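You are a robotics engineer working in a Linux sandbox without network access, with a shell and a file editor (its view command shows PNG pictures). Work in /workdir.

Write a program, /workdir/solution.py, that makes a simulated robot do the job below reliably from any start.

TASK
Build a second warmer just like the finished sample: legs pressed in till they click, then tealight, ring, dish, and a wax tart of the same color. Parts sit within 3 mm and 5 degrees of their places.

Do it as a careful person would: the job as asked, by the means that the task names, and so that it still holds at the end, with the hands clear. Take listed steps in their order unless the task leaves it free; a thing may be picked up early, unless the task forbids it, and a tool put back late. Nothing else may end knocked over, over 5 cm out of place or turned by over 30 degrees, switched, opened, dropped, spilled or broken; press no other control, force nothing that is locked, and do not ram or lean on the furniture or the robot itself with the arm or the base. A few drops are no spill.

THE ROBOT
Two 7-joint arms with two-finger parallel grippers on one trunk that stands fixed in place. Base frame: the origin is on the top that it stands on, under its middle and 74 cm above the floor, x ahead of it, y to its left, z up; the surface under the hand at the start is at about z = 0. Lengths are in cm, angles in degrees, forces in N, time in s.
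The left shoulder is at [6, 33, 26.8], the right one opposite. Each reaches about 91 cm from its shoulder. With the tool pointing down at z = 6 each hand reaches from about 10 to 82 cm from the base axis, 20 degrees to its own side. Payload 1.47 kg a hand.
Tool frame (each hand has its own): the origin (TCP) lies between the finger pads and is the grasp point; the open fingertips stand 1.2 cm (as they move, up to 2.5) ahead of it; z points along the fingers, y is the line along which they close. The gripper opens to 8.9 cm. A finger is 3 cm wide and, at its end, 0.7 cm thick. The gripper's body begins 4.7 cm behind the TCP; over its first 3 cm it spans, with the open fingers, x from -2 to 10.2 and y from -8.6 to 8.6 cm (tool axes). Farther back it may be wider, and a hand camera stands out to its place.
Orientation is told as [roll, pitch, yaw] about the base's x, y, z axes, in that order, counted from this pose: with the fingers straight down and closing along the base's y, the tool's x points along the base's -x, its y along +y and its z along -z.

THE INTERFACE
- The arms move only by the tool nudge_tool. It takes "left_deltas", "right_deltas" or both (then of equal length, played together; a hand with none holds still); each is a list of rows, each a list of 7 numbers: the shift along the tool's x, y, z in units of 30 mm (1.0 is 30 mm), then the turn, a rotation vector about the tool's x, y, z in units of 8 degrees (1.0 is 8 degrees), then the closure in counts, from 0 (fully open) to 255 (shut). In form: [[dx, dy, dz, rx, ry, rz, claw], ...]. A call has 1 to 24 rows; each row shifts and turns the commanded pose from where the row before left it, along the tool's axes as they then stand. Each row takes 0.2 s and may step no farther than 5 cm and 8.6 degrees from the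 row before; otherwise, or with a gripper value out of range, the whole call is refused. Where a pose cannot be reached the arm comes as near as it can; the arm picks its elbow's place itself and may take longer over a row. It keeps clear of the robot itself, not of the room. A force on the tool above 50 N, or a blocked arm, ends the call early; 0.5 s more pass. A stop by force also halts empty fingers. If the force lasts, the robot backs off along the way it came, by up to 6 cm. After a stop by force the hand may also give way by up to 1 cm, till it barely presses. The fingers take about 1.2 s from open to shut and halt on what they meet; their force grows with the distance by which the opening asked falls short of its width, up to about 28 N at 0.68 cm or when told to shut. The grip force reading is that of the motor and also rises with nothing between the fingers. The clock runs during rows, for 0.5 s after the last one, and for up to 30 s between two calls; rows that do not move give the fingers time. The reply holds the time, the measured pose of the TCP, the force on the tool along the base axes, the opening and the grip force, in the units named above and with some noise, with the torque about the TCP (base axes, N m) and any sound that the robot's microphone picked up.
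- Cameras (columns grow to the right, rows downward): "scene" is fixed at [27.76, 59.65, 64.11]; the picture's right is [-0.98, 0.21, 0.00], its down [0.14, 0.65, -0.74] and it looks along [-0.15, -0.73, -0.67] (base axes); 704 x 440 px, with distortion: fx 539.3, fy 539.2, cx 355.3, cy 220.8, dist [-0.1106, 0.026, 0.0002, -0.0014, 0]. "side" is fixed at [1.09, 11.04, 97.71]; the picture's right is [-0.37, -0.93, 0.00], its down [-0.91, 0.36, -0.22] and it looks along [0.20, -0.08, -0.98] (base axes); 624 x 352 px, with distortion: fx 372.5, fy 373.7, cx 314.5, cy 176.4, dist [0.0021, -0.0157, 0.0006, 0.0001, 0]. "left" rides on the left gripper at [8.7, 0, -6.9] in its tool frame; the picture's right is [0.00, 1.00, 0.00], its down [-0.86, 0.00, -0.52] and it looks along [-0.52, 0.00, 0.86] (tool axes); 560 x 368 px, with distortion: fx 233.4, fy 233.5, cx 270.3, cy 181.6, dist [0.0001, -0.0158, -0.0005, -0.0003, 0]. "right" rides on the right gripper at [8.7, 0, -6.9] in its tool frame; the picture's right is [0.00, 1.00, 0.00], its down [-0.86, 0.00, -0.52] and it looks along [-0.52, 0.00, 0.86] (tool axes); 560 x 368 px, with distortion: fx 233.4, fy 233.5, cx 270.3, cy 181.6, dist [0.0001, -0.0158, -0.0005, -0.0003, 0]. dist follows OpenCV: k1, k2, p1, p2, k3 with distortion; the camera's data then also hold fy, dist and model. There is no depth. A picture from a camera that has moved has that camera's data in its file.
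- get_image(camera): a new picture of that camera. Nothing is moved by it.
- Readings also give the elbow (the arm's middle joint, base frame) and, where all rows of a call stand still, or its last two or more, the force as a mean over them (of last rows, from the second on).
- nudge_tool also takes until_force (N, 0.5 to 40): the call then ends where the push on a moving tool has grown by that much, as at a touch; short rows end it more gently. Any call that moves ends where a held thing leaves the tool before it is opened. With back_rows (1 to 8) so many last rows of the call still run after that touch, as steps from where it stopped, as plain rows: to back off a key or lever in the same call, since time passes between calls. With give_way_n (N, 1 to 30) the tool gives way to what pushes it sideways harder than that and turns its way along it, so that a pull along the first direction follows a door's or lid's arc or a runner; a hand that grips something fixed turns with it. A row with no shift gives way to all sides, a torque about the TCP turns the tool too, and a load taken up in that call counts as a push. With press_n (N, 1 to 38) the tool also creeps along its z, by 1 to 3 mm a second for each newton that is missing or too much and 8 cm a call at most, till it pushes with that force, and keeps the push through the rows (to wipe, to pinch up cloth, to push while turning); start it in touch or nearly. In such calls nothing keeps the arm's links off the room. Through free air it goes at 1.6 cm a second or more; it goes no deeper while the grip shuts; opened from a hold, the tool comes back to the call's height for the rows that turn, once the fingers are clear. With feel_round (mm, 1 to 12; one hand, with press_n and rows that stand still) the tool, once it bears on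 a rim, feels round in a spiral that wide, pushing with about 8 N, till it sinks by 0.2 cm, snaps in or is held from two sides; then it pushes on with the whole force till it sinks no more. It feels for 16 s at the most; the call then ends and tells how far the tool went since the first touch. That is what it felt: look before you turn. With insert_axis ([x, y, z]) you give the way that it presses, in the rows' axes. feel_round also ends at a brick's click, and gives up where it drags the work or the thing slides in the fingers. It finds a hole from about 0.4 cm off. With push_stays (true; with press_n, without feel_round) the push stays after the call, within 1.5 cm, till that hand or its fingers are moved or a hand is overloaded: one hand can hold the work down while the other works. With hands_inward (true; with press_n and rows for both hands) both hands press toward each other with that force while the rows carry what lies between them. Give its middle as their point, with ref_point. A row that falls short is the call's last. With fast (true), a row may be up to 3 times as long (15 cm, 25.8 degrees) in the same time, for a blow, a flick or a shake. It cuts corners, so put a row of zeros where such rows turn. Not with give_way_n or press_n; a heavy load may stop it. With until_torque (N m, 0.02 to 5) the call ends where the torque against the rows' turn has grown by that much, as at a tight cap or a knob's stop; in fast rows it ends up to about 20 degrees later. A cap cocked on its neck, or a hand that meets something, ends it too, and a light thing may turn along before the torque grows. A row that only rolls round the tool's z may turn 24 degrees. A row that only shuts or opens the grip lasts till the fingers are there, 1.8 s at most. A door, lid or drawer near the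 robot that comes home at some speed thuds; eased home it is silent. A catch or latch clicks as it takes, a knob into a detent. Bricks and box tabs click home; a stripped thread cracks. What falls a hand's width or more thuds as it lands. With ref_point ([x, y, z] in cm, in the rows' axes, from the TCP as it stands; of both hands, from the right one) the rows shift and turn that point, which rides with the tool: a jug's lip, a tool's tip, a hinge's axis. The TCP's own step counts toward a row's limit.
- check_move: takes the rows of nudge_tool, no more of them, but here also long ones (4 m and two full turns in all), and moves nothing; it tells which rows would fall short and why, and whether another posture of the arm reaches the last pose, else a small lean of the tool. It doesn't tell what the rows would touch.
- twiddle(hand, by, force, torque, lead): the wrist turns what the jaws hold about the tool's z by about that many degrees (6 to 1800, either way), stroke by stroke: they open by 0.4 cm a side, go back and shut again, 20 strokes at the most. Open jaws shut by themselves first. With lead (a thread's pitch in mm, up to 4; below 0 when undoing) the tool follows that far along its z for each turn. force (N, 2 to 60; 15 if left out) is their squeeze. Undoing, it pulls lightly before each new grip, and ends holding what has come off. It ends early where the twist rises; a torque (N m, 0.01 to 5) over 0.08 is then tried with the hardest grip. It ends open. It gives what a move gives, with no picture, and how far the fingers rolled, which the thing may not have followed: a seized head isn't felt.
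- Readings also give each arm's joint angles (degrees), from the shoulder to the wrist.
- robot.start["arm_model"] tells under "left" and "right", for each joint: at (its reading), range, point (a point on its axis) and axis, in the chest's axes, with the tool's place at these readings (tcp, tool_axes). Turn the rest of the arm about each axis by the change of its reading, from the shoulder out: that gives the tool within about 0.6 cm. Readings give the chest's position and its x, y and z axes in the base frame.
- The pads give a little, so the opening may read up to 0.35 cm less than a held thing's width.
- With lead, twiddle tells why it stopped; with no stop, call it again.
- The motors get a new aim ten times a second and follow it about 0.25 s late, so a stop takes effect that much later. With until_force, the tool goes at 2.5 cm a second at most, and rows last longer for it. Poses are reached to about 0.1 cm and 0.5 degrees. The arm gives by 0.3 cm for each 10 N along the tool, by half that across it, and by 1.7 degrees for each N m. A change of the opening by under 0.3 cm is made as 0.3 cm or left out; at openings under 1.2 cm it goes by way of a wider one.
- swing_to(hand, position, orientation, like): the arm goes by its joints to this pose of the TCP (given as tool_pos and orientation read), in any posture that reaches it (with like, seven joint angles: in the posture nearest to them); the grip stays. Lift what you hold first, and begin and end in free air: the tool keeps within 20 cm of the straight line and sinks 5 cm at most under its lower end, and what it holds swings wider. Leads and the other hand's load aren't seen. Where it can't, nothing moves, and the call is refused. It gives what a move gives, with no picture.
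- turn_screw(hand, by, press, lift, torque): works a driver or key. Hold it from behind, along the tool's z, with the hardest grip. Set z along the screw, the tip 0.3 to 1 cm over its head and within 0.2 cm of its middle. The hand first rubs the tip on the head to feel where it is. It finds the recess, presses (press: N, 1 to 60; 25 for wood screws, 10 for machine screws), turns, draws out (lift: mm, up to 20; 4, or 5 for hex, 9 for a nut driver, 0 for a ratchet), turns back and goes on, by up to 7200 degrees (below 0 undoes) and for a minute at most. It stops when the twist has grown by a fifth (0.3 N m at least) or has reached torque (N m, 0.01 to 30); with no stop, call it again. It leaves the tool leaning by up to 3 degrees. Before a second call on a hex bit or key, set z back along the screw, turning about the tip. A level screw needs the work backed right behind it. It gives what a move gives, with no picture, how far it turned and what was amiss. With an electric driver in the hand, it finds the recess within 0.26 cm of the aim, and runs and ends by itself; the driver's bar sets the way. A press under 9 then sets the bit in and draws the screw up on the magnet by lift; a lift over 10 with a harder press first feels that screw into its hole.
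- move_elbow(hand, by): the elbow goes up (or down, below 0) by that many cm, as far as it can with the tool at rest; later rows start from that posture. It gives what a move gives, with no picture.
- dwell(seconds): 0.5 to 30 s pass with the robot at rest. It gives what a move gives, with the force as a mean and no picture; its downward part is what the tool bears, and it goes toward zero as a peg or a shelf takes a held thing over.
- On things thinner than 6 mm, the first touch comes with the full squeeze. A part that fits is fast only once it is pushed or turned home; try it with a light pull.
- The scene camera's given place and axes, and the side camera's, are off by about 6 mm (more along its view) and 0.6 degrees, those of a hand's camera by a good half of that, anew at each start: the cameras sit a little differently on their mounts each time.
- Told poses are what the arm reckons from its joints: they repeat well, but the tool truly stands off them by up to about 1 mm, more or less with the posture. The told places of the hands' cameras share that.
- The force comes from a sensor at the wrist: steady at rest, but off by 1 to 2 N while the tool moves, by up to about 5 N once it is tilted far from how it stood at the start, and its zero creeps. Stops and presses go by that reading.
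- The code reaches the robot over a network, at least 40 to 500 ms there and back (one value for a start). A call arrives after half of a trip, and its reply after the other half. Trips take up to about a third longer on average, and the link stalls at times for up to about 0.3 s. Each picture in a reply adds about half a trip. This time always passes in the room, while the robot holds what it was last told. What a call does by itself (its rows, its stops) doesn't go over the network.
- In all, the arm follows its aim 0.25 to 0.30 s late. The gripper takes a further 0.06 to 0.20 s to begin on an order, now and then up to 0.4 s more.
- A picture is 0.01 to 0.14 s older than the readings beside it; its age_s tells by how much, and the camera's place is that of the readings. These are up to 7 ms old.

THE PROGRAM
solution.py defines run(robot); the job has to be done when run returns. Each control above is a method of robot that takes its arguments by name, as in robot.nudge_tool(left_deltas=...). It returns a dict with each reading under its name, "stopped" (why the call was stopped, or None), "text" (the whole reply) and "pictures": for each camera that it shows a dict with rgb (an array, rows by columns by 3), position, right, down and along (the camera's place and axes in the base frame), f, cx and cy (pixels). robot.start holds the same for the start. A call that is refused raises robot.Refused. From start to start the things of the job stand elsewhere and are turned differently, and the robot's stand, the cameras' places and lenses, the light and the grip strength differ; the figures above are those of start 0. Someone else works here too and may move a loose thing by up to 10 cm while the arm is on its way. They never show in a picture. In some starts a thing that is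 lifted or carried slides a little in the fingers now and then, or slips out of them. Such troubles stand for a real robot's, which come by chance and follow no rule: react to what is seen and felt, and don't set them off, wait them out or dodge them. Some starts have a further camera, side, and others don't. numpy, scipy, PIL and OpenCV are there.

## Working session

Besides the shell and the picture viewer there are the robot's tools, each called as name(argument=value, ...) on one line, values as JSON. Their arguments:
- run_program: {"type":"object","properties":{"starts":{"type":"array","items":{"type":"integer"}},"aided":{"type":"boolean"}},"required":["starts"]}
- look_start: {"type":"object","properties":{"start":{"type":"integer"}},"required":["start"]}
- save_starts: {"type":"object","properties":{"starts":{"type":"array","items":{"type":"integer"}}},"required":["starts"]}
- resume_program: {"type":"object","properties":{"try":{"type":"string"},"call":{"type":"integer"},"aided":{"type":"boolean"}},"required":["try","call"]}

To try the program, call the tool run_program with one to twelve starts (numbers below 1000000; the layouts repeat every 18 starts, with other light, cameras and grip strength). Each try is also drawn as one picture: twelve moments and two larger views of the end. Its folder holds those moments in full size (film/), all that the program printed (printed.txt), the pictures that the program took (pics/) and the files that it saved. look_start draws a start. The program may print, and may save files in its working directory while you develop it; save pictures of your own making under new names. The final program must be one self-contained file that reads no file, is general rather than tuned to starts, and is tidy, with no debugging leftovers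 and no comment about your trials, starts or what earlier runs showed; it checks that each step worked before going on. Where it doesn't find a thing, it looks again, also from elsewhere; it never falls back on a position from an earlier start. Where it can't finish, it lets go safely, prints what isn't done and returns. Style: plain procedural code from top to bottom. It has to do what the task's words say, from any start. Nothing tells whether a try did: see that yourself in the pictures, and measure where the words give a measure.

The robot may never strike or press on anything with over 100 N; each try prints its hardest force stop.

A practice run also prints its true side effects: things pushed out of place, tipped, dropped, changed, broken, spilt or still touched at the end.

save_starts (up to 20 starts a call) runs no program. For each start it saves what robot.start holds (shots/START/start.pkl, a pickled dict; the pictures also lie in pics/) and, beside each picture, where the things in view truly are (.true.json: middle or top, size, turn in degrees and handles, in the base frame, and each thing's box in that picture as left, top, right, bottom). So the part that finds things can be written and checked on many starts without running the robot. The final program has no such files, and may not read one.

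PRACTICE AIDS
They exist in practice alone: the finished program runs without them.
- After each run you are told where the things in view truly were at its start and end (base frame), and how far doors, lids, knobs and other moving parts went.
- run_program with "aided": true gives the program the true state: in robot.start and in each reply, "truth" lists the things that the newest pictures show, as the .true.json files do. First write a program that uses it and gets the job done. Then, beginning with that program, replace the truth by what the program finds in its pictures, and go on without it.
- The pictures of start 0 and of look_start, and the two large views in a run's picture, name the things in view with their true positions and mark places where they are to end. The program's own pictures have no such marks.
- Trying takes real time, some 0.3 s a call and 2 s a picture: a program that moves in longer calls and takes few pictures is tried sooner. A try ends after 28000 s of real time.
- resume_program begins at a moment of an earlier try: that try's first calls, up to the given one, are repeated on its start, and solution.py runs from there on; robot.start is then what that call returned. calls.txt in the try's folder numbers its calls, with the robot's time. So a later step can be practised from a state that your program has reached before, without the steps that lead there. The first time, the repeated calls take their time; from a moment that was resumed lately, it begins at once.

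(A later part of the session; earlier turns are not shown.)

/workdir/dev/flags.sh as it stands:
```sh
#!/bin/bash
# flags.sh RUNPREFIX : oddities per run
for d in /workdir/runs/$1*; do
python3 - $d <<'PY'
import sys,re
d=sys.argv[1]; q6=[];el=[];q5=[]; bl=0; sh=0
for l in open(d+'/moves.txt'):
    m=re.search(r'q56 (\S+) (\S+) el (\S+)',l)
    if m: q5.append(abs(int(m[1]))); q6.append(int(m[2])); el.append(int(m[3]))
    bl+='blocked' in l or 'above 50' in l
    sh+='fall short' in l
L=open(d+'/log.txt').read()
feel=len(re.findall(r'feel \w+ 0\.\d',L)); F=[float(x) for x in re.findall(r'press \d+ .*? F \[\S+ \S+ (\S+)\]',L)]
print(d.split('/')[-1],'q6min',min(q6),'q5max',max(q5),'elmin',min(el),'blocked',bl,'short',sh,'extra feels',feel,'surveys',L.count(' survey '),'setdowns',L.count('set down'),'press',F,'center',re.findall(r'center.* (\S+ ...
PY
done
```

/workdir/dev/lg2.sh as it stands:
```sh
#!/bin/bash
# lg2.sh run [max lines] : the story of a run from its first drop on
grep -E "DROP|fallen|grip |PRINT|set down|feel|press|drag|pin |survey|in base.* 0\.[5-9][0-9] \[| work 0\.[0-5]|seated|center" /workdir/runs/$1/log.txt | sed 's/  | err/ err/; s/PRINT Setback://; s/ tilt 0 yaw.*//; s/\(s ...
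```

run_program(starts=[19,27,28,30,31,32], aided=true)

```text
start 19: the program ran to its end; ended at 432 s after 303 calls; force stops 0; side effects: none; picture: runs/032_start19/film.png
truly, at the start (base frame, cm): warmer base middle [18.3, 2.1, 1.2], turned -124.0 degrees; tall tealight middle [32.1, 29.4, 1.1], turned -25.0 degrees; warmer ring middle [18.7, -15.7, 1.4], turned 92.0 degrees; warmer dish middle [21.6, -31.1, 1.3], turned -26.0 degrees; pink wax tart middle [11.8, 22.4, 0.9], turned 76.0 degrees; brass leg middle [40.3, 18.3, 5.9], turned -115.0 degrees; brass leg middle [38.2, 13.8, 5.9], turned -115.0 degrees; brass leg middle [36.0, 9.3, 5.9], turned -115.0 degrees; sample warmer middle [45.0, -2.0, 7.7], turned -90.0 degrees; leg block middle [38.2, 13.8, 1.0], turned -115.0 degrees; carousel turntable middle [73.0, -12.0, 10.3], turned 90.0 degrees; green wax tart middle [34.0, -27.0, 0.9], turned -90.0 degrees; leaflet middle [55.6, -40.0, 13.3], turned 90.0 degrees; ring rest middle [21.3, -16.6, 0.5], turned -90.0 degrees
truly, at the end (base frame, cm): warmer base middle [18.3, 2.1, 1.2], turned -124.0 degrees; tall tealight middle [32.1, 29.4, 1.1], turned -25.0 degrees; warmer ring middle [18.7, -15.7, 1.4], turned 92.0 degrees; warmer dish middle [21.6, -31.1, 1.3], turned -26.0 degrees; pink wax tart middle [11.8, 22.4, 0.9], turned 76.0 degrees; brass leg middle [40.3, 18.3, 5.9], turned -116.0 degrees; brass leg middle [38.2, 13.8, 5.9], turned -116.0 degrees; brass leg middle [12.5, 5.1, 0.7], turned 89.0 degrees
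Setback: the leg slipped out of the fingers.
Setback: the leg slipped out of the fingers.
Setback: the fingers did not get round the leg.
Setback: the fingers did not get round the leg.
Setback: the fingers did not get round the leg.
Setback: the fingers did not get round the leg.
Setback: the fingers did not get round the leg.
Setback: the fingers did not get round the leg.
Not done: leg 1, leg 2, leg 3, tealight, ring, dish, tart, centering the tart.

start 27: the program ran to its end; ended at 533 s after 418 calls; force stops 0; side effects: none; picture: runs/032_start27/film.png
truly, at the start (base frame, cm): warmer base middle [19.1, 4.6, 1.2], turned -39.0 degrees; tall tealight middle [46.2, 10.4, 1.1], turned 165.0 degrees; warmer ring middle [19.3, -13.5, 1.0], turned 46.0 degrees; warmer dish middle [17.4, -29.9, 1.3], turned -34.0 degrees; pink wax tart middle [24.1, 16.6, 0.9], turned -165.0 degrees; brass leg middle [34.7, 20.4, 5.9], turned -96.0 degrees; brass leg middle [34.1, 15.5, 5.9], turned -96.0 degrees; brass leg middle [33.6, 10.5, 5.9], turned -96.0 degrees; sample warmer middle [45.0, -2.0, 7.7], turned -90.0 degrees; leg block middle [34.1, 15.5, 1.0], turned -96.0 degrees; ring rest middle [26.5, -17.0, 0.5], turned -90.0 degrees; green wax tart middle [34.0, -27.0, 0.9], turned -90.0 degrees; leaflet middle [55.6, -40.0, 13.3], turned 90.0 degrees; teal party t-shirt middle [76.4, 33.0, 0.2], its own corners (two of the hem, then the upper outer ends) [[99.5, 49.7, 0.2], [99.5, 16.4, 0.2], [64.9, 7.8, 0.3], [64.9, 58.2, 0.3]], the middle of its top edge [56.1, 33.0, 0.2], 100% lying open
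truly, at the end (base frame, cm): warmer base middle [19.1, 4.6, 1.2], turned -39.0 degrees; tall tealight middle [19.0, 4.6, 2.7], turned 141.0 degrees; warmer ring middle [19.0, 4.6, 10.0], turned -39.0 degrees; warmer dish middle [19.2, 4.7, 10.1], turned -115.0 degrees; pink wax tart middle [19.1, 4.7, 10.2], turned 170.0 degrees; brass leg middle [21.3, 7.4, 6.3], turned -91.0 degrees; brass leg middle [15.5, 5.1, 6.3], turned -165.0 degrees; brass leg middle [20.4, 1.2, 6.3], turned -120.0 degrees
Setback: the leg slipped out of the fingers.
Setback: the leg slipped out of the fingers.
Setback: the leg slipped out of the fingers.
The warmer is built.

start 28: the program ran to its end; ended at 2115 s after 1478 calls; force stops 1, the hardest at 50 N; side effects: cc leaflet was pushed out of place; wm sample was pushed out of place; picture: runs/032_start28/film.png
truly, at the start (base frame, cm): warmer base middle [22.7, -28.5, 1.2], turned 145.0 degrees; tall tealight middle [25.1, 7.9, 1.1], turned 4.0 degrees; warmer ring middle [14.9, -14.9, 0.4], turned 88.0 degrees; warmer dish middle [9.9, 9.1, 1.3], turned -162.0 degrees; pink wax tart middle [18.9, 18.7, 0.9], turned -1.0 degrees; brass leg middle [37.6, 31.1, 5.9], turned -101.0 degrees; brass leg middle [36.6, 26.2, 5.9], turned -101.0 degrees; brass leg middle [35.6, 21.3, 5.9], turned -101.0 degrees; sample warmer middle [45.0, 3.0, 7.7], turned -90.0 degrees; leg block middle [36.6, 26.2, 1.0], turned -101.0 degrees; leaflet middle [55.6, -35.0, 13.3], turned 90.0 degrees; green wax tart middle [34.0, -22.0, 0.9], turned -90.0 degrees; ring rest middle [26.5, -12.0, 0.5], turned -90.0 degrees; carousel turntable middle [73.0, -7.0, 10.3], turned 90.0 degrees
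truly, at the end (base frame, cm): warmer base middle [21.8, -21.7, 1.2], turned 127.0 degrees; tall tealight middle [25.1, 7.9, 1.1], turned 4.0 degrees; warmer ring middle [14.8, -14.8, 0.4], turned 89.0 degrees; warmer dish middle [9.9, 9.1, 1.3], turned -162.0 degrees; pink wax tart middle [18.9, 18.7, 0.9], turned -1.0 degrees; brass leg middle [25.1, -23.1, 6.3], turned -171.0 degrees; brass leg middle [21.9, -19.9, 3.1], turned -90.0 degrees; brass leg middle [21.3, -18.2, 6.3], turned -173.0 degrees
Setback: the leg slipped out of the fingers.
Setback: the leg slipped out of the fingers.
Setback: the leg slipped out of the fingers.
Setback: the leg could not be got clear.
Setback: the fingers did not get round the leg.
Setback: the fingers did not get round the leg.
Setback: the fingers did not get round the leg.
Setback: the warmer is no longer where it was.
Setback: the left arm fell short of its goal.
Setback: no hand can reach the leg.
Setback: no hand can reach the leg.
Setback: the right arm fell short of its goal.
Setback: the left arm fell short of its goal.
Setback: the right arm was stopped.
Setback: the right arm fell short of its goal.
Setback: the left arm fell short of its goal.
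Setback: the left arm fell short of its goal.
Not done: leg 3, tealight, ring, dish, tart, centering the tart.

start 30: the program ran to its end; ended at 427 s after 417 calls; force stops 0; side effects: none; picture: runs/032_start30/film.png
truly, at the start (base frame, cm): warmer base middle [16.9, -15.2, 1.2], turned 12.0 degrees; tall tealight middle [21.3, 2.8, 1.1], turned 84.0 degrees; warmer ring middle [22.6, -30.3, 1.1], turned 53.0 degrees; warmer dish middle [14.9, -49.0, 1.3], turned 7.0 degrees; pink wax tart middle [54.4, -6.0, 0.9], turned -179.0 degrees; brass leg middle [32.6, 4.2, 5.9], turned -73.0 degrees; brass leg middle [34.1, -0.6, 5.9], turned -73.0 degrees; brass leg middle [35.6, -5.3, 5.9], turned -73.0 degrees; leaflet middle [55.6, -55.0, 13.3], turned 90.0 degrees; green wax tart middle [34.0, -42.0, 0.9], turned -90.0 degrees; sample warmer middle [45.0, -17.0, 7.7], turned -90.0 degrees; leg block middle [34.1, -0.6, 1.0], turned -73.0 degrees; ring rest middle [26.5, -32.0, 0.5], turned -90.0 degrees; carousel turntable middle [73.0, -27.0, 10.3], turned 90.0 degrees
truly, at the end (base frame, cm): warmer base middle [16.9, -15.2, 1.2], turned 12.0 degrees; tall tealight middle [17.0, -15.1, 2.7], turned 126.0 degrees; warmer ring middle [22.6, -30.3, 1.1], turned 53.0 degrees; warmer dish middle [14.9, -49.0, 1.3], turned 7.0 degrees; pink wax tart middle [54.4, -6.0, 0.9], turned -179.0 degrees; brass leg middle [16.2, -11.7, 6.3], turned -89.0 degrees; brass leg middle [14.3, -17.6, 6.3], turned -91.0 degrees; brass leg middle [20.4, -16.3, 6.3], turned -75.0 degrees
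Setback: the leg slipped out of the fingers.
Setback: the leg slipped out of the fingers.
Setback: the leg slipped out of the fingers.
Setback: no hand can reach the ring.
Setback: no hand can reach the ring.
Setback: no hand can reach the ring.
Setback: no hand can reach the ring.
Setback: no hand can reach the ring.
Setback: no hand can reach the ring.
Setback: no hand can reach the ring.
Setback: no hand can reach the ring.
Not done: ring, dish, tart, centering the tart.

start 31: the program ran to its end; ended at 481 s after 412 calls; force stops 0; side effects: none; picture: runs/032_start31/film.png
truly, at the start (base frame, cm): warmer base middle [17.0, -2.4, 1.2], turned 124.0 degrees; tall tealight middle [27.6, 11.8, 1.1], turned 169.0 degrees; warmer ring middle [20.9, -23.3, 1.4], turned 92.0 degrees; warmer dish middle [24.2, -38.7, 1.3], turned 100.0 degrees; pink wax tart middle [21.3, -13.5, 0.9], turned -163.0 degrees; brass leg middle [42.0, 14.0, 5.9], turned -93.0 degrees; brass leg middle [41.7, 9.0, 5.9], turned -93.0 degrees; brass leg middle [41.4, 4.0, 5.9], turned -93.0 degrees; green wax tart middle [34.0, -32.0, 0.9], turned -90.0 degrees; sample warmer middle [45.0, -7.0, 7.7], turned -90.0 degrees; leg block middle [41.7, 9.0, 1.0], turned -93.0 degrees; leaflet middle [55.6, -45.0, 13.3], turned 90.0 degrees; ring rest middle [17.3, -24.5, 0.5], turned -70.0 degrees; carousel turntable middle [73.0, -17.0, 10.3], turned 90.0 degrees
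truly, at the end (base frame, cm): warmer base middle [17.0, -2.5, 1.2], turned 124.0 degrees; tall tealight middle [17.1, -2.4, 2.7], turned -158.0 degrees; warmer ring middle [17.0, -2.5, 10.0], turned 124.0 degrees; warmer dish middle [17.1, -2.5, 10.1], turned 180.0 degrees; pink wax tart middle [17.0, -2.5, 10.2], turned -158.0 degrees; brass leg middle [14.0, -4.5, 6.3], turned -120.0 degrees; brass leg middle [20.2, -4.1, 6.3], turned -103.0 degrees; brass leg middle [16.8, 1.1, 6.3], turned -104.0 degrees
Setback: the leg slipped out of the fingers.
Setback: the leg slipped out of the fingers.
Setback: the leg slipped out of the fingers.
The warmer is built.

start 32: the program ran to its end; ended at 364 s after 270 calls; force stops 0; side effects: none; picture: runs/032_start32/film.png
truly, at the start (base frame, cm): warmer base middle [22.2, -2.1, 1.2], turned -156.0 degrees; tall tealight middle [15.3, 9.6, 1.1], turned 96.0 degrees; warmer ring middle [21.9, -25.1, 1.4], turned 17.0 degrees; warmer dish middle [25.3, -44.4, 1.3], turned -142.0 degrees; pink wax tart middle [43.1, 7.1, 0.9], turned 33.0 degrees; brass leg middle [34.0, 19.1, 5.9], turned -129.0 degrees; brass leg middle [30.8, 15.3, 5.9], turned -129.0 degrees; brass leg middle [27.7, 11.4, 5.9], turned -129.0 degrees; sample warmer middle [45.0, -7.0, 7.7], turned -90.0 degrees; green wax tart middle [34.0, -32.0, 0.9], turned -90.0 degrees; leg block middle [30.8, 15.3, 1.0], turned -129.0 degrees; ring rest middle [19.8, -25.1, 0.5], turned -111.0 degrees; leaflet middle [55.6, -45.0, 13.3], turned 90.0 degrees; carousel turntable middle [73.0, -17.0, 10.3], turned 90.0 degrees
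truly, at the end (base frame, cm): warmer base middle [22.2, -2.1, 1.2], turned -156.0 degrees; tall tealight middle [15.3, 9.6, 1.1], turned 96.0 degrees; warmer ring middle [21.9, -25.1, 1.4], turned 17.0 degrees; warmer dish middle [25.3, -44.4, 1.3], turned -142.0 degrees; pink wax tart middle [43.1, 7.1, 0.9], turned 33.0 degrees; brass leg middle [34.0, 19.1, 5.9], turned -129.0 degrees; brass leg middle [30.8, 15.3, 5.9], turned -129.0 degrees; brass leg middle [5.6, -0.4, 0.7], turned -9.0 degrees
Setback: the leg slipped out of the fingers.
Setback: no hand can reach the leg.
Setback: no hand can reach the leg.
Setback: no hand can reach the leg.
Setback: no hand can reach the leg.
Setback: no hand can reach the leg.
Setback: no hand can reach the leg.
Setback: no hand can reach the leg.
Not done: leg 1, leg 2, leg 3, tealight, ring, dish, tart, centering the tart.
```

```bash
cd /workdir && dev/flags.sh 032
```

```text
032_start19 q6min 8 q5max 77 elmin 37 blocked 0 short 0 extra feels 0 surveys 1 setdowns 0 press [] center ['tart.']
032_start27 q6min 28 q5max 82 elmin 39 blocked 0 short 4 extra feels 4 surveys 1 setdowns 0 press [16.2, 21.9, 18.4] center ['0.21', '0.06']
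032_start28 q6min -95 q5max 174 elmin 22 blocked 0 short 95 extra feels 0 surveys 9 setdowns 1 press [18.4, 20.1, 21.1] center ['tart.']
032_start30 q6min 37 q5max 85 elmin 27 blocked 0 short 74 extra feels 0 surveys 1 setdowns 0 press [26.8, 16.5, 19.8] center ['tart.']
032_start31 q6min 34 q5max 57 elmin 34 blocked 0 short 8 extra feels 0 surveys 1 setdowns 0 press [18.7, 12.6, 21.8] center ['0.16', '0.10']
032_start32 q6min 38 q5max 78 elmin 27 blocked 0 short 38 extra feels 0 surveys 1 setdowns 0 press [] center ['tart.']
```

```bash
cd /workdir && dev/lg2.sh 032_start19 14; grep -E "stopped" runs/032_start19/moves.txt | cut -c1-150 | head -6; echo; grep -E "recognize ring" runs/032_start30/log.txt | head -2 | cut -c1-150; grep "fall short" runs/032_start30/moves.txt | tail -70 | cut -c1-250 | awk '!s[$5 $6 $7 $8 $9]++' | head -8
```

```text
142 #18 FORCED DROP leg [18.42 5.72 12.87] 
142 #18 DROP ended brass  [-2.3  0.5  3.1] tilt 92; 
142 #18  the leg slipped out of the fingers. 
162 #21 fallen .25 .20 .21 .32 .74 .56 [-.58 -.81 -.03] [15.86 2.65 3.12] err [-.04 .05 .02] tilt 92 yaw 56
168 #21 grip leg right cost 13.73 yaw -125.78 lean 33.22 crowd 2.89 at [2.43 .00 4.98] True 
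184 #22 FORCED DROP leg [18.46 4.45 13.77] 
184 #22 DROP ended brass  [-2.9 -0.   3.1] tilt 92; 
184 #22  the leg slipped out of the fingers. 
207 #25 fallen .28 .27 .20 .36 .88 .53 [-.53 -.85 -.04] [15.28 2.14 3.11] err [-.02 .04 .01] tilt 92 yaw 58
213 #25 grip leg right cost 13.57 yaw -121.91 lean 9.79 crowd .00 at [2.25 .00 .18] False 
224 #26 drag [-.87 .50 .00] 1.56 [-3.95 2.22 .16] 
241 #29 fallen .44 .62 .44 .63 .63 .45 [-.64 -.77 -.02] [12.63 4.90 .70] err [-.07 -.00 .00] tilt 92 yaw 105
246 #29 grip leg right cost 15.16 yaw -130.03 lean 33.58 crowd 3.50 at [2.43 .00 6.98] True 
251 #30  the fingers did not get round the leg. 
251.1 right 7 {'until_force': 5} [12.07, 4.21, 5.33] [-0.1, -34.1, -130.3] F [0.2, -0.1, 0.1] w 2.37 q56 47 90 el 45  stopped in row 5 (right hand): t
280.2 right 7 {'until_force': 5} [12.02, 4.15, 5.34] [0.1, 33.8, 49.6] F [0.0, 0.0, -0.1] w 2.37 q56 -18 72 el 48  stopped in row 5 (right hand): the 
312.8 right 7 {'until_force': 5} [11.95, 4.45, 5.32] [0.2, -34.5, -129.7] F [0.0, -0.2, 1.2] w 2.37 q56 46 90 el 45  stopped in row 5 (right hand): th
354.6 left 7 {'until_force': 5} [11.84, 4.14, 5.3] [0.0, 33.6, 50.4] F [-0.5, -0.5, 0.4] w 2.29 q56 24 8 el 53  stopped in row 5 (left hand): the forc
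389.0 left 7 {'until_force': 5} [11.88, 4.24, 5.3] [0.1, -33.6, -129.8] F [-0.3, -0.3, 0.2] w 2.29 q56 76 30 el 56  stopped in row 5 (left hand): the 
419.0 left 7 {'until_force': 5} [11.91, 4.12, 5.31] [-0.1, 33.6, 50.3] F [-0.3, -0.4, 0.0] w 2.29 q56 35 9 el 53  stopped in row 5 (left hand): the fo

366 #39 recognize ring 0.85 [22.54 -30.29 0.65]  | err [-0.06 0.01 -0.05] tilt 9 yaw 23
383 #40 recognize ring 0.81 [22.67 -30.39 0.67]  | err [0.07 -0.09 -0.03] tilt 9 yaw 23
372.5 check left route [ 21.4 -27.4  10.8] -7.0 [33, 29, 24, 20, 15, 15, 11] left hand would fall short: row 6, 7, 8, 9 (row 6: the arm would meet the other arm; short by 8.2 cm and 20.0 degrees; no clear posture reaches the last pose from here; it d
372.5 check left route [ 22.9 -28.   11.1] -216.9 [33, 29, 24, 20, 15, 15, 11] left hand would fall short: row 6, 7, 8, 9 (row 6: the arm would meet the other arm; short by 9.4 cm and 10.0 degrees; no clear posture reaches the last pose from here; it
372.5 check left route [ 24.2 -31.   11.2] 82.6 [33, 29, 24, 20, 16, 15, 11] left hand would fall short: row 6, 7, 8, 9 (row 6: the arm would meet the other arm; short by 10.3 cm and 16.0 degrees; no clear posture reaches the last pose from here; it 
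372.5 check left route [ 22.9 -28.   11.1] -36.9 [33, 29, 24, 20, 15, 15, 11] left hand would fall short: row 6, 7, 8, 9 (row 6: the arm would meet the other arm; short by 7.8 cm and 21.0 degrees; no clear posture reaches the last pose from here; it 
372.5 check left route [ 19.7 -27.6  10.6] -157.4 [33, 29, 24, 20, 15, 15, 11] left hand would fall short: row 6, 7, 8, 9 (row 6: the arm would meet the other arm; short by 9.2 cm and 4.0 degrees; no clear posture reaches the last pose from here; it 
372.5 check left route [ 24.2 -31.   11.2] -97.4 [33, 29, 24, 20, 16, 15, 11] left hand would fall short: row 6, 7, 8, 9 (row 6: the arm would meet the other arm; short by 9.2 cm and 1.0 degrees; no clear posture reaches the last pose from here; it d
372.5 check left route [ 20.2 -29.   12.3] -30.0 [33, 29, 25, 21, 16, 14, 12] left hand would fall short: row 6, 7 (row 6: the arm would meet the other arm; short by 8.7 cm and 22.0 degrees; no clear posture reaches the last pose from here; it does w
383.2 check left route [ 21.5 -27.5  10.8] -186.9 [15, 15, 11] left hand would fall short: row 2, 3, 4, 5 (row 2: the arm would meet the other arm; short by 2.0 cm and 57.0 degrees; no clear posture reaches the last pose from here; it does with the t
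```

```bash
cd /workdir && dev/lg2.sh 032_start28 60 | cut -c1-140 | tail -48; dev/lg2.sh 032_start32 5; grep "fall short" runs/032_start32/moves.txt | cut -c1-250 | awk '!s[$5 $6 $7 $8 $9]++' | head -5
```

```text
281 #30 grip leg right cost 1.26 yaw -89.85 lean 56.38 crowd .00 at [2.20 .00 6.41] True 
304 #32 feel leg 0 0 left .13 True
309 #32 press 7 [-.01 .05 -.54] F [-.40 .60 18.40] False 
325 #33 pin .57 
332 #33 press 9 [-.05 .08 -.47] F [-1.90 .80 20.10] True 
346 #34 grip leg right cost 3.00 yaw -255.00 lean 15.00 crowd .00 at [.27 -.00 7.64] True 
364 #35 FORCED DROP leg [26.65 -28.98 12.97] 
364 #35 DROP ended brass  [-2.   1.9  3.1] tilt 92; 
364 #35  the leg slipped out of the fingers. 
387 #38 fallen .58 .61 .77 .57 .56 .76 [-.97 .24 -.03] [20.74 -26.66 3.15] err [-.06 .04 .05] tilt 92 yaw 52
392 #38 grip leg right cost 20.75 yaw -193.75 lean 10.25 crowd 2.89 at [2.25 .00 .18] False 
401 #39 drag [.50 .87 .00] 1.56 [.22 .43 .01] 
422 #42 fallen .29 .37 .42 .40 .63 .80 [-.98 .22 -.05] [20.98 -26.43 3.21] err [.08 -.03 .11] tilt 92 yaw 54
427 #42 grip leg right cost 14.90 yaw -192.48 lean 9.41 crowd .00 at [2.25 .00 .18] False 
436 #43 drag [.50 .87 .00] 1.56 [.10 .17 -.02] 
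467 #46 fallen .44 .15 .45 .31 .47 .77 [-.98 .20 -.02] [21.00 -26.22 3.35] err [.00 .08 .25] tilt 92 yaw 55
478 #46 grip leg left cost 13.74 yaw -191.37 lean 1.14 crowd .00 at [1.97 .00 -.30] False 
490 #47 drag [.50 .87 .00] 1.56 [2.21 3.84 .08] 
494 #47  the leg could not be got clear. 
509 #50 fallen .40 .29 .21 .33 .47 .64 [-1.00 .06 -.03] [23.20 -22.68 3.15] err [-.00 .12 .05] tilt 92 yaw 63
513 #50 grip leg left cost 12.49 yaw -183.28 lean 16.26 crowd 1.59 at [2.34 .00 3.05] True 
518 #51  the fingers did not get round the leg. 
532 #54 fallen .21 .29 .35 .22 .65 .49 [-1.00 .04 -.04] [23.12 -22.66 3.15] err [.02 .14 .05] tilt 92 yaw 64
543 #54 grip leg left cost 13.23 yaw -2.45 lean 15.82 crowd 1.59 at [2.34 -.00 3.05] True 
547 #55  the fingers did not get round the leg. 
567 #58 fallen .39 .24 .22 .29 .52 .65 [-1.00 .04 -.03] [23.07 -22.67 3.19] err [-.03 .13 .09] tilt 92 yaw 66
582 #58 grip leg right cost 14.85 yaw -182.34 lean 16.12 crowd 1.60 at [2.34 .00 3.05] True 
586 #59  the fingers did not get round the leg. 
602 #62 fallen .24 .34 .28 .36 .69 .51 [-1.00 .02 -.03] [22.86 -22.85 3.20] err [-.04 -.05 .10] tilt 92 yaw 68
608 #62 grip leg right cost 16.13 yaw -.96 lean 10.36 crowd .00 at [2.25 -.00 .18] False 
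619 #63 drag [.00 1.00 .00] 1.56 [-.04 4.41 -.00] 
637 #66 fallen .26 .34 .21 .48 .50 .30 [.17 -.15 .97] [23.35 -19.45 5.09] err [.45 -.35 1.99] tilt 92 yaw 76
650 #69 fallen .20 .26 .31 .35 .40 .76 [.00 .00 1.00] [22.42 -17.93 6.41] err [.02 -.03 .11]
697 #77 survey standing 1
709 #78 grip leg left cost .69 yaw -180.00 lean .00 crowd .00 at [.00 .00 7.73] True 
725 #80 work .09 [22.45 -28.29 .01] 116.26 err [-.15 -6.79 .01]
725 #80  the warmer is no longer where it was. 
741 #81 work .01 [22.91 -28.23 -.00] 115.13 err [.31 -6.73 -.00]
763 #82 feel leg 0 0 left .28 True
772 #82 press 11 [.09 .03 -.26] F [1.80 .80 21.10] True 
803 #85 fallen .28 .16 .29 .27 .30 .30 [.53 -.57 -.63] [40.16 -77.35 -3.00] err [14.36 -54.15 -9.30]
832 #88 fallen .21 .15 .13 .14 .20 .16 [1.00 .05 .06] [38.99 -78.67 1.55] err [13.19 -55.47 -4.75]
886 #96 survey standing 0
920 #99 fallen .11 .12 .40 .24 .18 .19 [1.00 .07 -.00] [62.59 -73.76 .81] err [36.79 -50.56 -5.49]
958 #102 fallen .11 .10 .27 .37 .16 .10 [-1.00 .04 -.05] [68.21 -74.47 -.01] err [42.41 -51.27 -6.31]
990 #105 fallen .26 .25 .31 .24 .25 .30 [1.00 .05 .00] [45.01 -74.65 .08] err [19.21 -51.45 -6.22]
1015 #108 fallen .21 .17 .13 .16 .16 .18 [1.00 .06 -.00] [69.01 -74.44 .15] err [43.21 -51.24 -6.15]
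1063 #116 survey standing 0
140 #18 FORCED DROP leg [18.67 -1.70 12.93] 
140 #18 DROP ended brass  [-16.7   1.7   0.7] tilt 92; 
140 #18  the leg slipped out of the fingers. 
164 #21 fallen .45 .67 .46 .35 .65 .45 [-.09 -1.00 -.01] [5.69 -.37 .77] err [.09 .03 .07] tilt 92 yaw 81
175 #21  no hand can reach the leg. 
153.0 check right route [ 2.  13.5 19.8] -75.0 [16, 16, 20, 20] right hand would fall short: row 3, 4 (row 3: the arm would meet the other arm; short by 10.4 cm and 29.0 degrees; another posture of the arm reaches the last pose)
153.0 check right route [-1.5 12.1 19.8] -60.0 [16, 16, 20, 20] right hand would fall short: row 3, 4 (row 3: the arm would meet the other arm; short by 11.7 cm and 32.0 degrees; another posture of the arm reaches the last pose)
175.4 check left route [ 5.  -7.5  9.3] 84.6 [33, 28, 23, 19, 15, 15, 9] left hand would fall short: row 6, 7, 8, 9 (row 6: the arm would meet the other arm; short by 6.3 cm and 10.0 degrees; no clear posture reaches the last pose from here)
186.1 check right route [ 1.8 13.4 19.8] -75.0 [16, 16, 20, 20] right hand would fall short: row 3, 4 (row 3: the arm would meet the other arm; short by 9.8 cm and 31.0 degrees; another posture of the arm reaches the last pose)
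186.1 check right route [-1.7 11.9 19.8] -60.0 [16, 16, 20, 20] right hand would fall short: row 3 (row 3: the arm would meet the other arm; short by 10.6 cm and 32.0 degrees; another posture of the arm reaches the last pose)
```

```bash
cd /workdir; ls; ls dev; wc -l dev/p*.py; cat dev/p0_head.py
```

```text
dev
pics
runs
shots
solution.py
start0
tr.py
base0.py
build.py
cam.py
collect_solution.py
ds.py
e_cal.py
e_fit.py
e_rad.py
e_spot.py
e_tart.py
e_tart2.py
e_work.py
ed.py
end.py
final_err.py
flags.sh
lab.py
lg.sh
lg2.sh
mont.py
p0_head.py
p1_motion.py
p2_see.py
p3_plan.py
p4_job.py
p9_dev.py
t_collect.py
t_probe.py
t_reach.py
t_survey.py
v.png
v_bulk.py
x_drop.py
x_shove.py
   89 dev/p0_head.py
  164 dev/p1_motion.py
  357 dev/p2_see.py
  237 dev/p3_plan.py
  781 dev/p4_job.py
   66 dev/p9_dev.py
 1694 total
"""Build a wax warmer like the sample: three legs, tealight, ring, dish and a matching wax tart.

Lengths are in cm and angles in degrees.  A pose is a pair (position, axes), with the axes as
the columns of a matrix.  Everything is found with the two hand cameras.
"""
from collections import namedtuple
from itertools import product
from types import SimpleNamespace

import cv2
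import numpy as np
from scipy import ndimage
from scipy.spatial.transform import Rotation

# The robot
HANDS = ("right", "left")
SIDE = {"left": 1, "right": -1}
SHOULDER = {"left": np.array([6.0, 33.0, 26.8]), "right": np.array([6.0, -33.0, 26.8])}
TOOL_DOWN = np.diag([-1.0, 1.0, -1.0])
CAMERA_AT = np.array([8.7, 0.0, -6.9])
CAMERA_ALONG = np.array([-0.517, 0.0, 0.856])
FULL_OPENING = 8.87
WRIST_RADIUS = 5.2
ROBOT_FEET = ((0, 0), (6, 33), (6, -33))
ROBOT_BALLS = np.array([(0, 0, 1, 5.2), (4.6, 1.4, 9, 1.9), (4.6, -1.4, 9, 1.9), (1.5, 0, 8, 3.2)]
                       + [(-1.5, 0, height, 2.5) for height in range(10, 60, 3)]
                       + [(6, y, height, 4.4) for y in (33, -33) for height in range(2, 28, 3)])
SURVEY_VIEWS = ((34, 8, 0), (36, 40, 150), (34, 24, 210), (30, 50, 270))
MOUNT_SPREAD = np.array([0.4, 0.4, 0.7, 0.007, 0.007, 0.007])
UP = np.array([0.0, 0.0, 1.0])
WORK_AREA = ((-2, 78), (-82, 70))
CELL = 0.3

# The parts.  A part's pose is that of the middle of its foot; seat is the foot's height in the
# finished warmer.  The fingers take it depth below its top, open to gape and then reading width.
# From hover above the seat, the camera sees both the held part and the warmer.
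Part = namedtuple("Part", "radius height seat depth gape width hover")
PARTS = {
    "leg": Part(0.8, 9.2, 1.7, 4.0, 3.2, 1.2, 3.5),
    "tealight": Part(1.9, 2.1, 1.65, 1.15, 5.4, 3.73, 11.5),
    "ring": Part(4.5, 0.8, 9.6, 0.68, 4.0, 2.45, 9.5),
    "dish": Part(3.0, 2.6, 8.8, 1.0, 7.4, 5.9, 8.5),
    "tart": Part(1.5, 1.7, 9.3, 0.9, 4.6, 2.95, 7.0),
}
LEG_SHOULDER = 7.9
END_GRIPS = ((-0.3, 0), (0.0, -12), (0.3, -25), (8.6, 0), (9.5, 0), (8.8, 12))
FINGER_STOP = {"dish": 10.4, "tart": 11.05}
BULK_HEIGHT = 27.0

# How things look from afar.  Each zone is a ring round the thing's axis: its height, inner and
# outer radius, a kind of surface, and the shares of that surface that count as wrong and as right.
LOOKS = {
    "sample": [(15, 0, 1.1, "colored", 0.2, 0.8), (15, 3.3, 4.2, "grey", 0.2, 0.7), (15.3, 1.9, 3.0, "grey", 0.3, 0.8)],
    "base": [(2.4, 0, 5.2, "dark", 0.4, 0.9), (2.4, 6.2, 7.5, "dark", 0.8, 0.25)],
    "ring": [(1.2, 2.8, 4.2, "dark", 0.3, 0.85), (1.2, 0, 1.9, "dark", 0.8, 0.25), (1.2, 5.0, 6.0, "dark", 0.8, 0.25)],
    "dish": [(2.4, 0, 1.9, "white", 0.1, 0.6), (2.4, 2.1, 2.9, "white", 0.2, 0.8), (2.4, 3.6, 4.6, "white", 0.5, 0.1),
             (2.4, 0, 2.5, "brass", 0.1, 0.02)],
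    "tealight": [(1.9, 0, 1.5, "white", 0.3, 0.9), (1.9, 2.1, 3.0, "white", 0.5, 0.1)],
    "tart": [(1.5, 0, 1.2, "wax", 0.2, 0.9), (1.5, 2.2, 3.0, "wax", 0.5, 0.1)],
    "leg": [(3.5, 0, 0.5, "brass", 0.05, 0.5), (6, 0, 0.5, "brass", 0.05, 0.5), (8.5, 0, 0.5, "brass", 0.05, 0.5),
            (6, 1.3, 2.2, "brass", 0.6, 0.35), (2, 1.2, 2.3, "white", 0.1, 0.4)],
    "fallen leg": [(0.7, 0, 0.45, "brass", 0.2, 0.7), (0.7, 3, 4, "brass", 0.02, 0.1), (0.7, 1.3, 3.8, "wood", 0.2, 0.6)],
}

# How things look from near.  An edge is the outline of a profile of (radius, height) turned round
# an upright axis.  Inside it the channel is higher (sign 1) or lower (-1) than outside, or either (0).
Edge = namedtuple("Edge", "profile channel sign side at weight solid", defaults=(0, (0, 0, 0), 1.0, False))
NEAR, FAR = 1, -1
HOLES = [(3.6, 0.0, 0.0), (-1.8, 3.118, 0.0), (-1.8, -3.118, 0.0)]
LEG_PROFILE = ((0.78, 0.7), (0.78, 0.9), (0.58, 1.3), (0.58, 7.9), (0.28, 7.9), (0.28, 8.7), (0.08, 9.2))
EDGES = {
    "base": [Edge(((5.48, 2.4),), "blue", 1, FAR), Edge(((5.48, 2.4),), "light", 0, NEAR),
             Edge(((1.98, 2.4),), "light", -1, FAR, weight=0.5)]
            + [Edge(((0.41, 2.4),), "light", -1, at=hole, weight=3.0) for hole in HOLES],
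    "leg": [Edge(LEG_PROFILE, "blue", -1, solid=True), Edge(LEG_PROFILE[:2], "blue", -1, NEAR, weight=2.0)],
    "tealight": [Edge(((1.69, 1.95),), "light", 1)],
    "ring": [Edge(((2.5, 0.8),), "light", 1, NEAR), Edge(((2.5, 0.0),), "light", 1, FAR)]
            + [Edge(((0.35, 0.8),), "light", -1, at=hole, weight=2.0) for hole in HOLES]
            + [Edge(((4.5, 0.0), (4.5, 0.8)), "light", -1)],
    "dish": [Edge(((2.69, 2.6),), "light", -1), Edge(((3.0, 2.6),), "light", 1)],
    "tart": [Edge(((1.215, 0.0), (1.425, 1.7)), "tint", 1)],
}

now = SimpleNamespace()


class Setback(Exception):
    """A step did not work out; the text tells what was amiss."""
```

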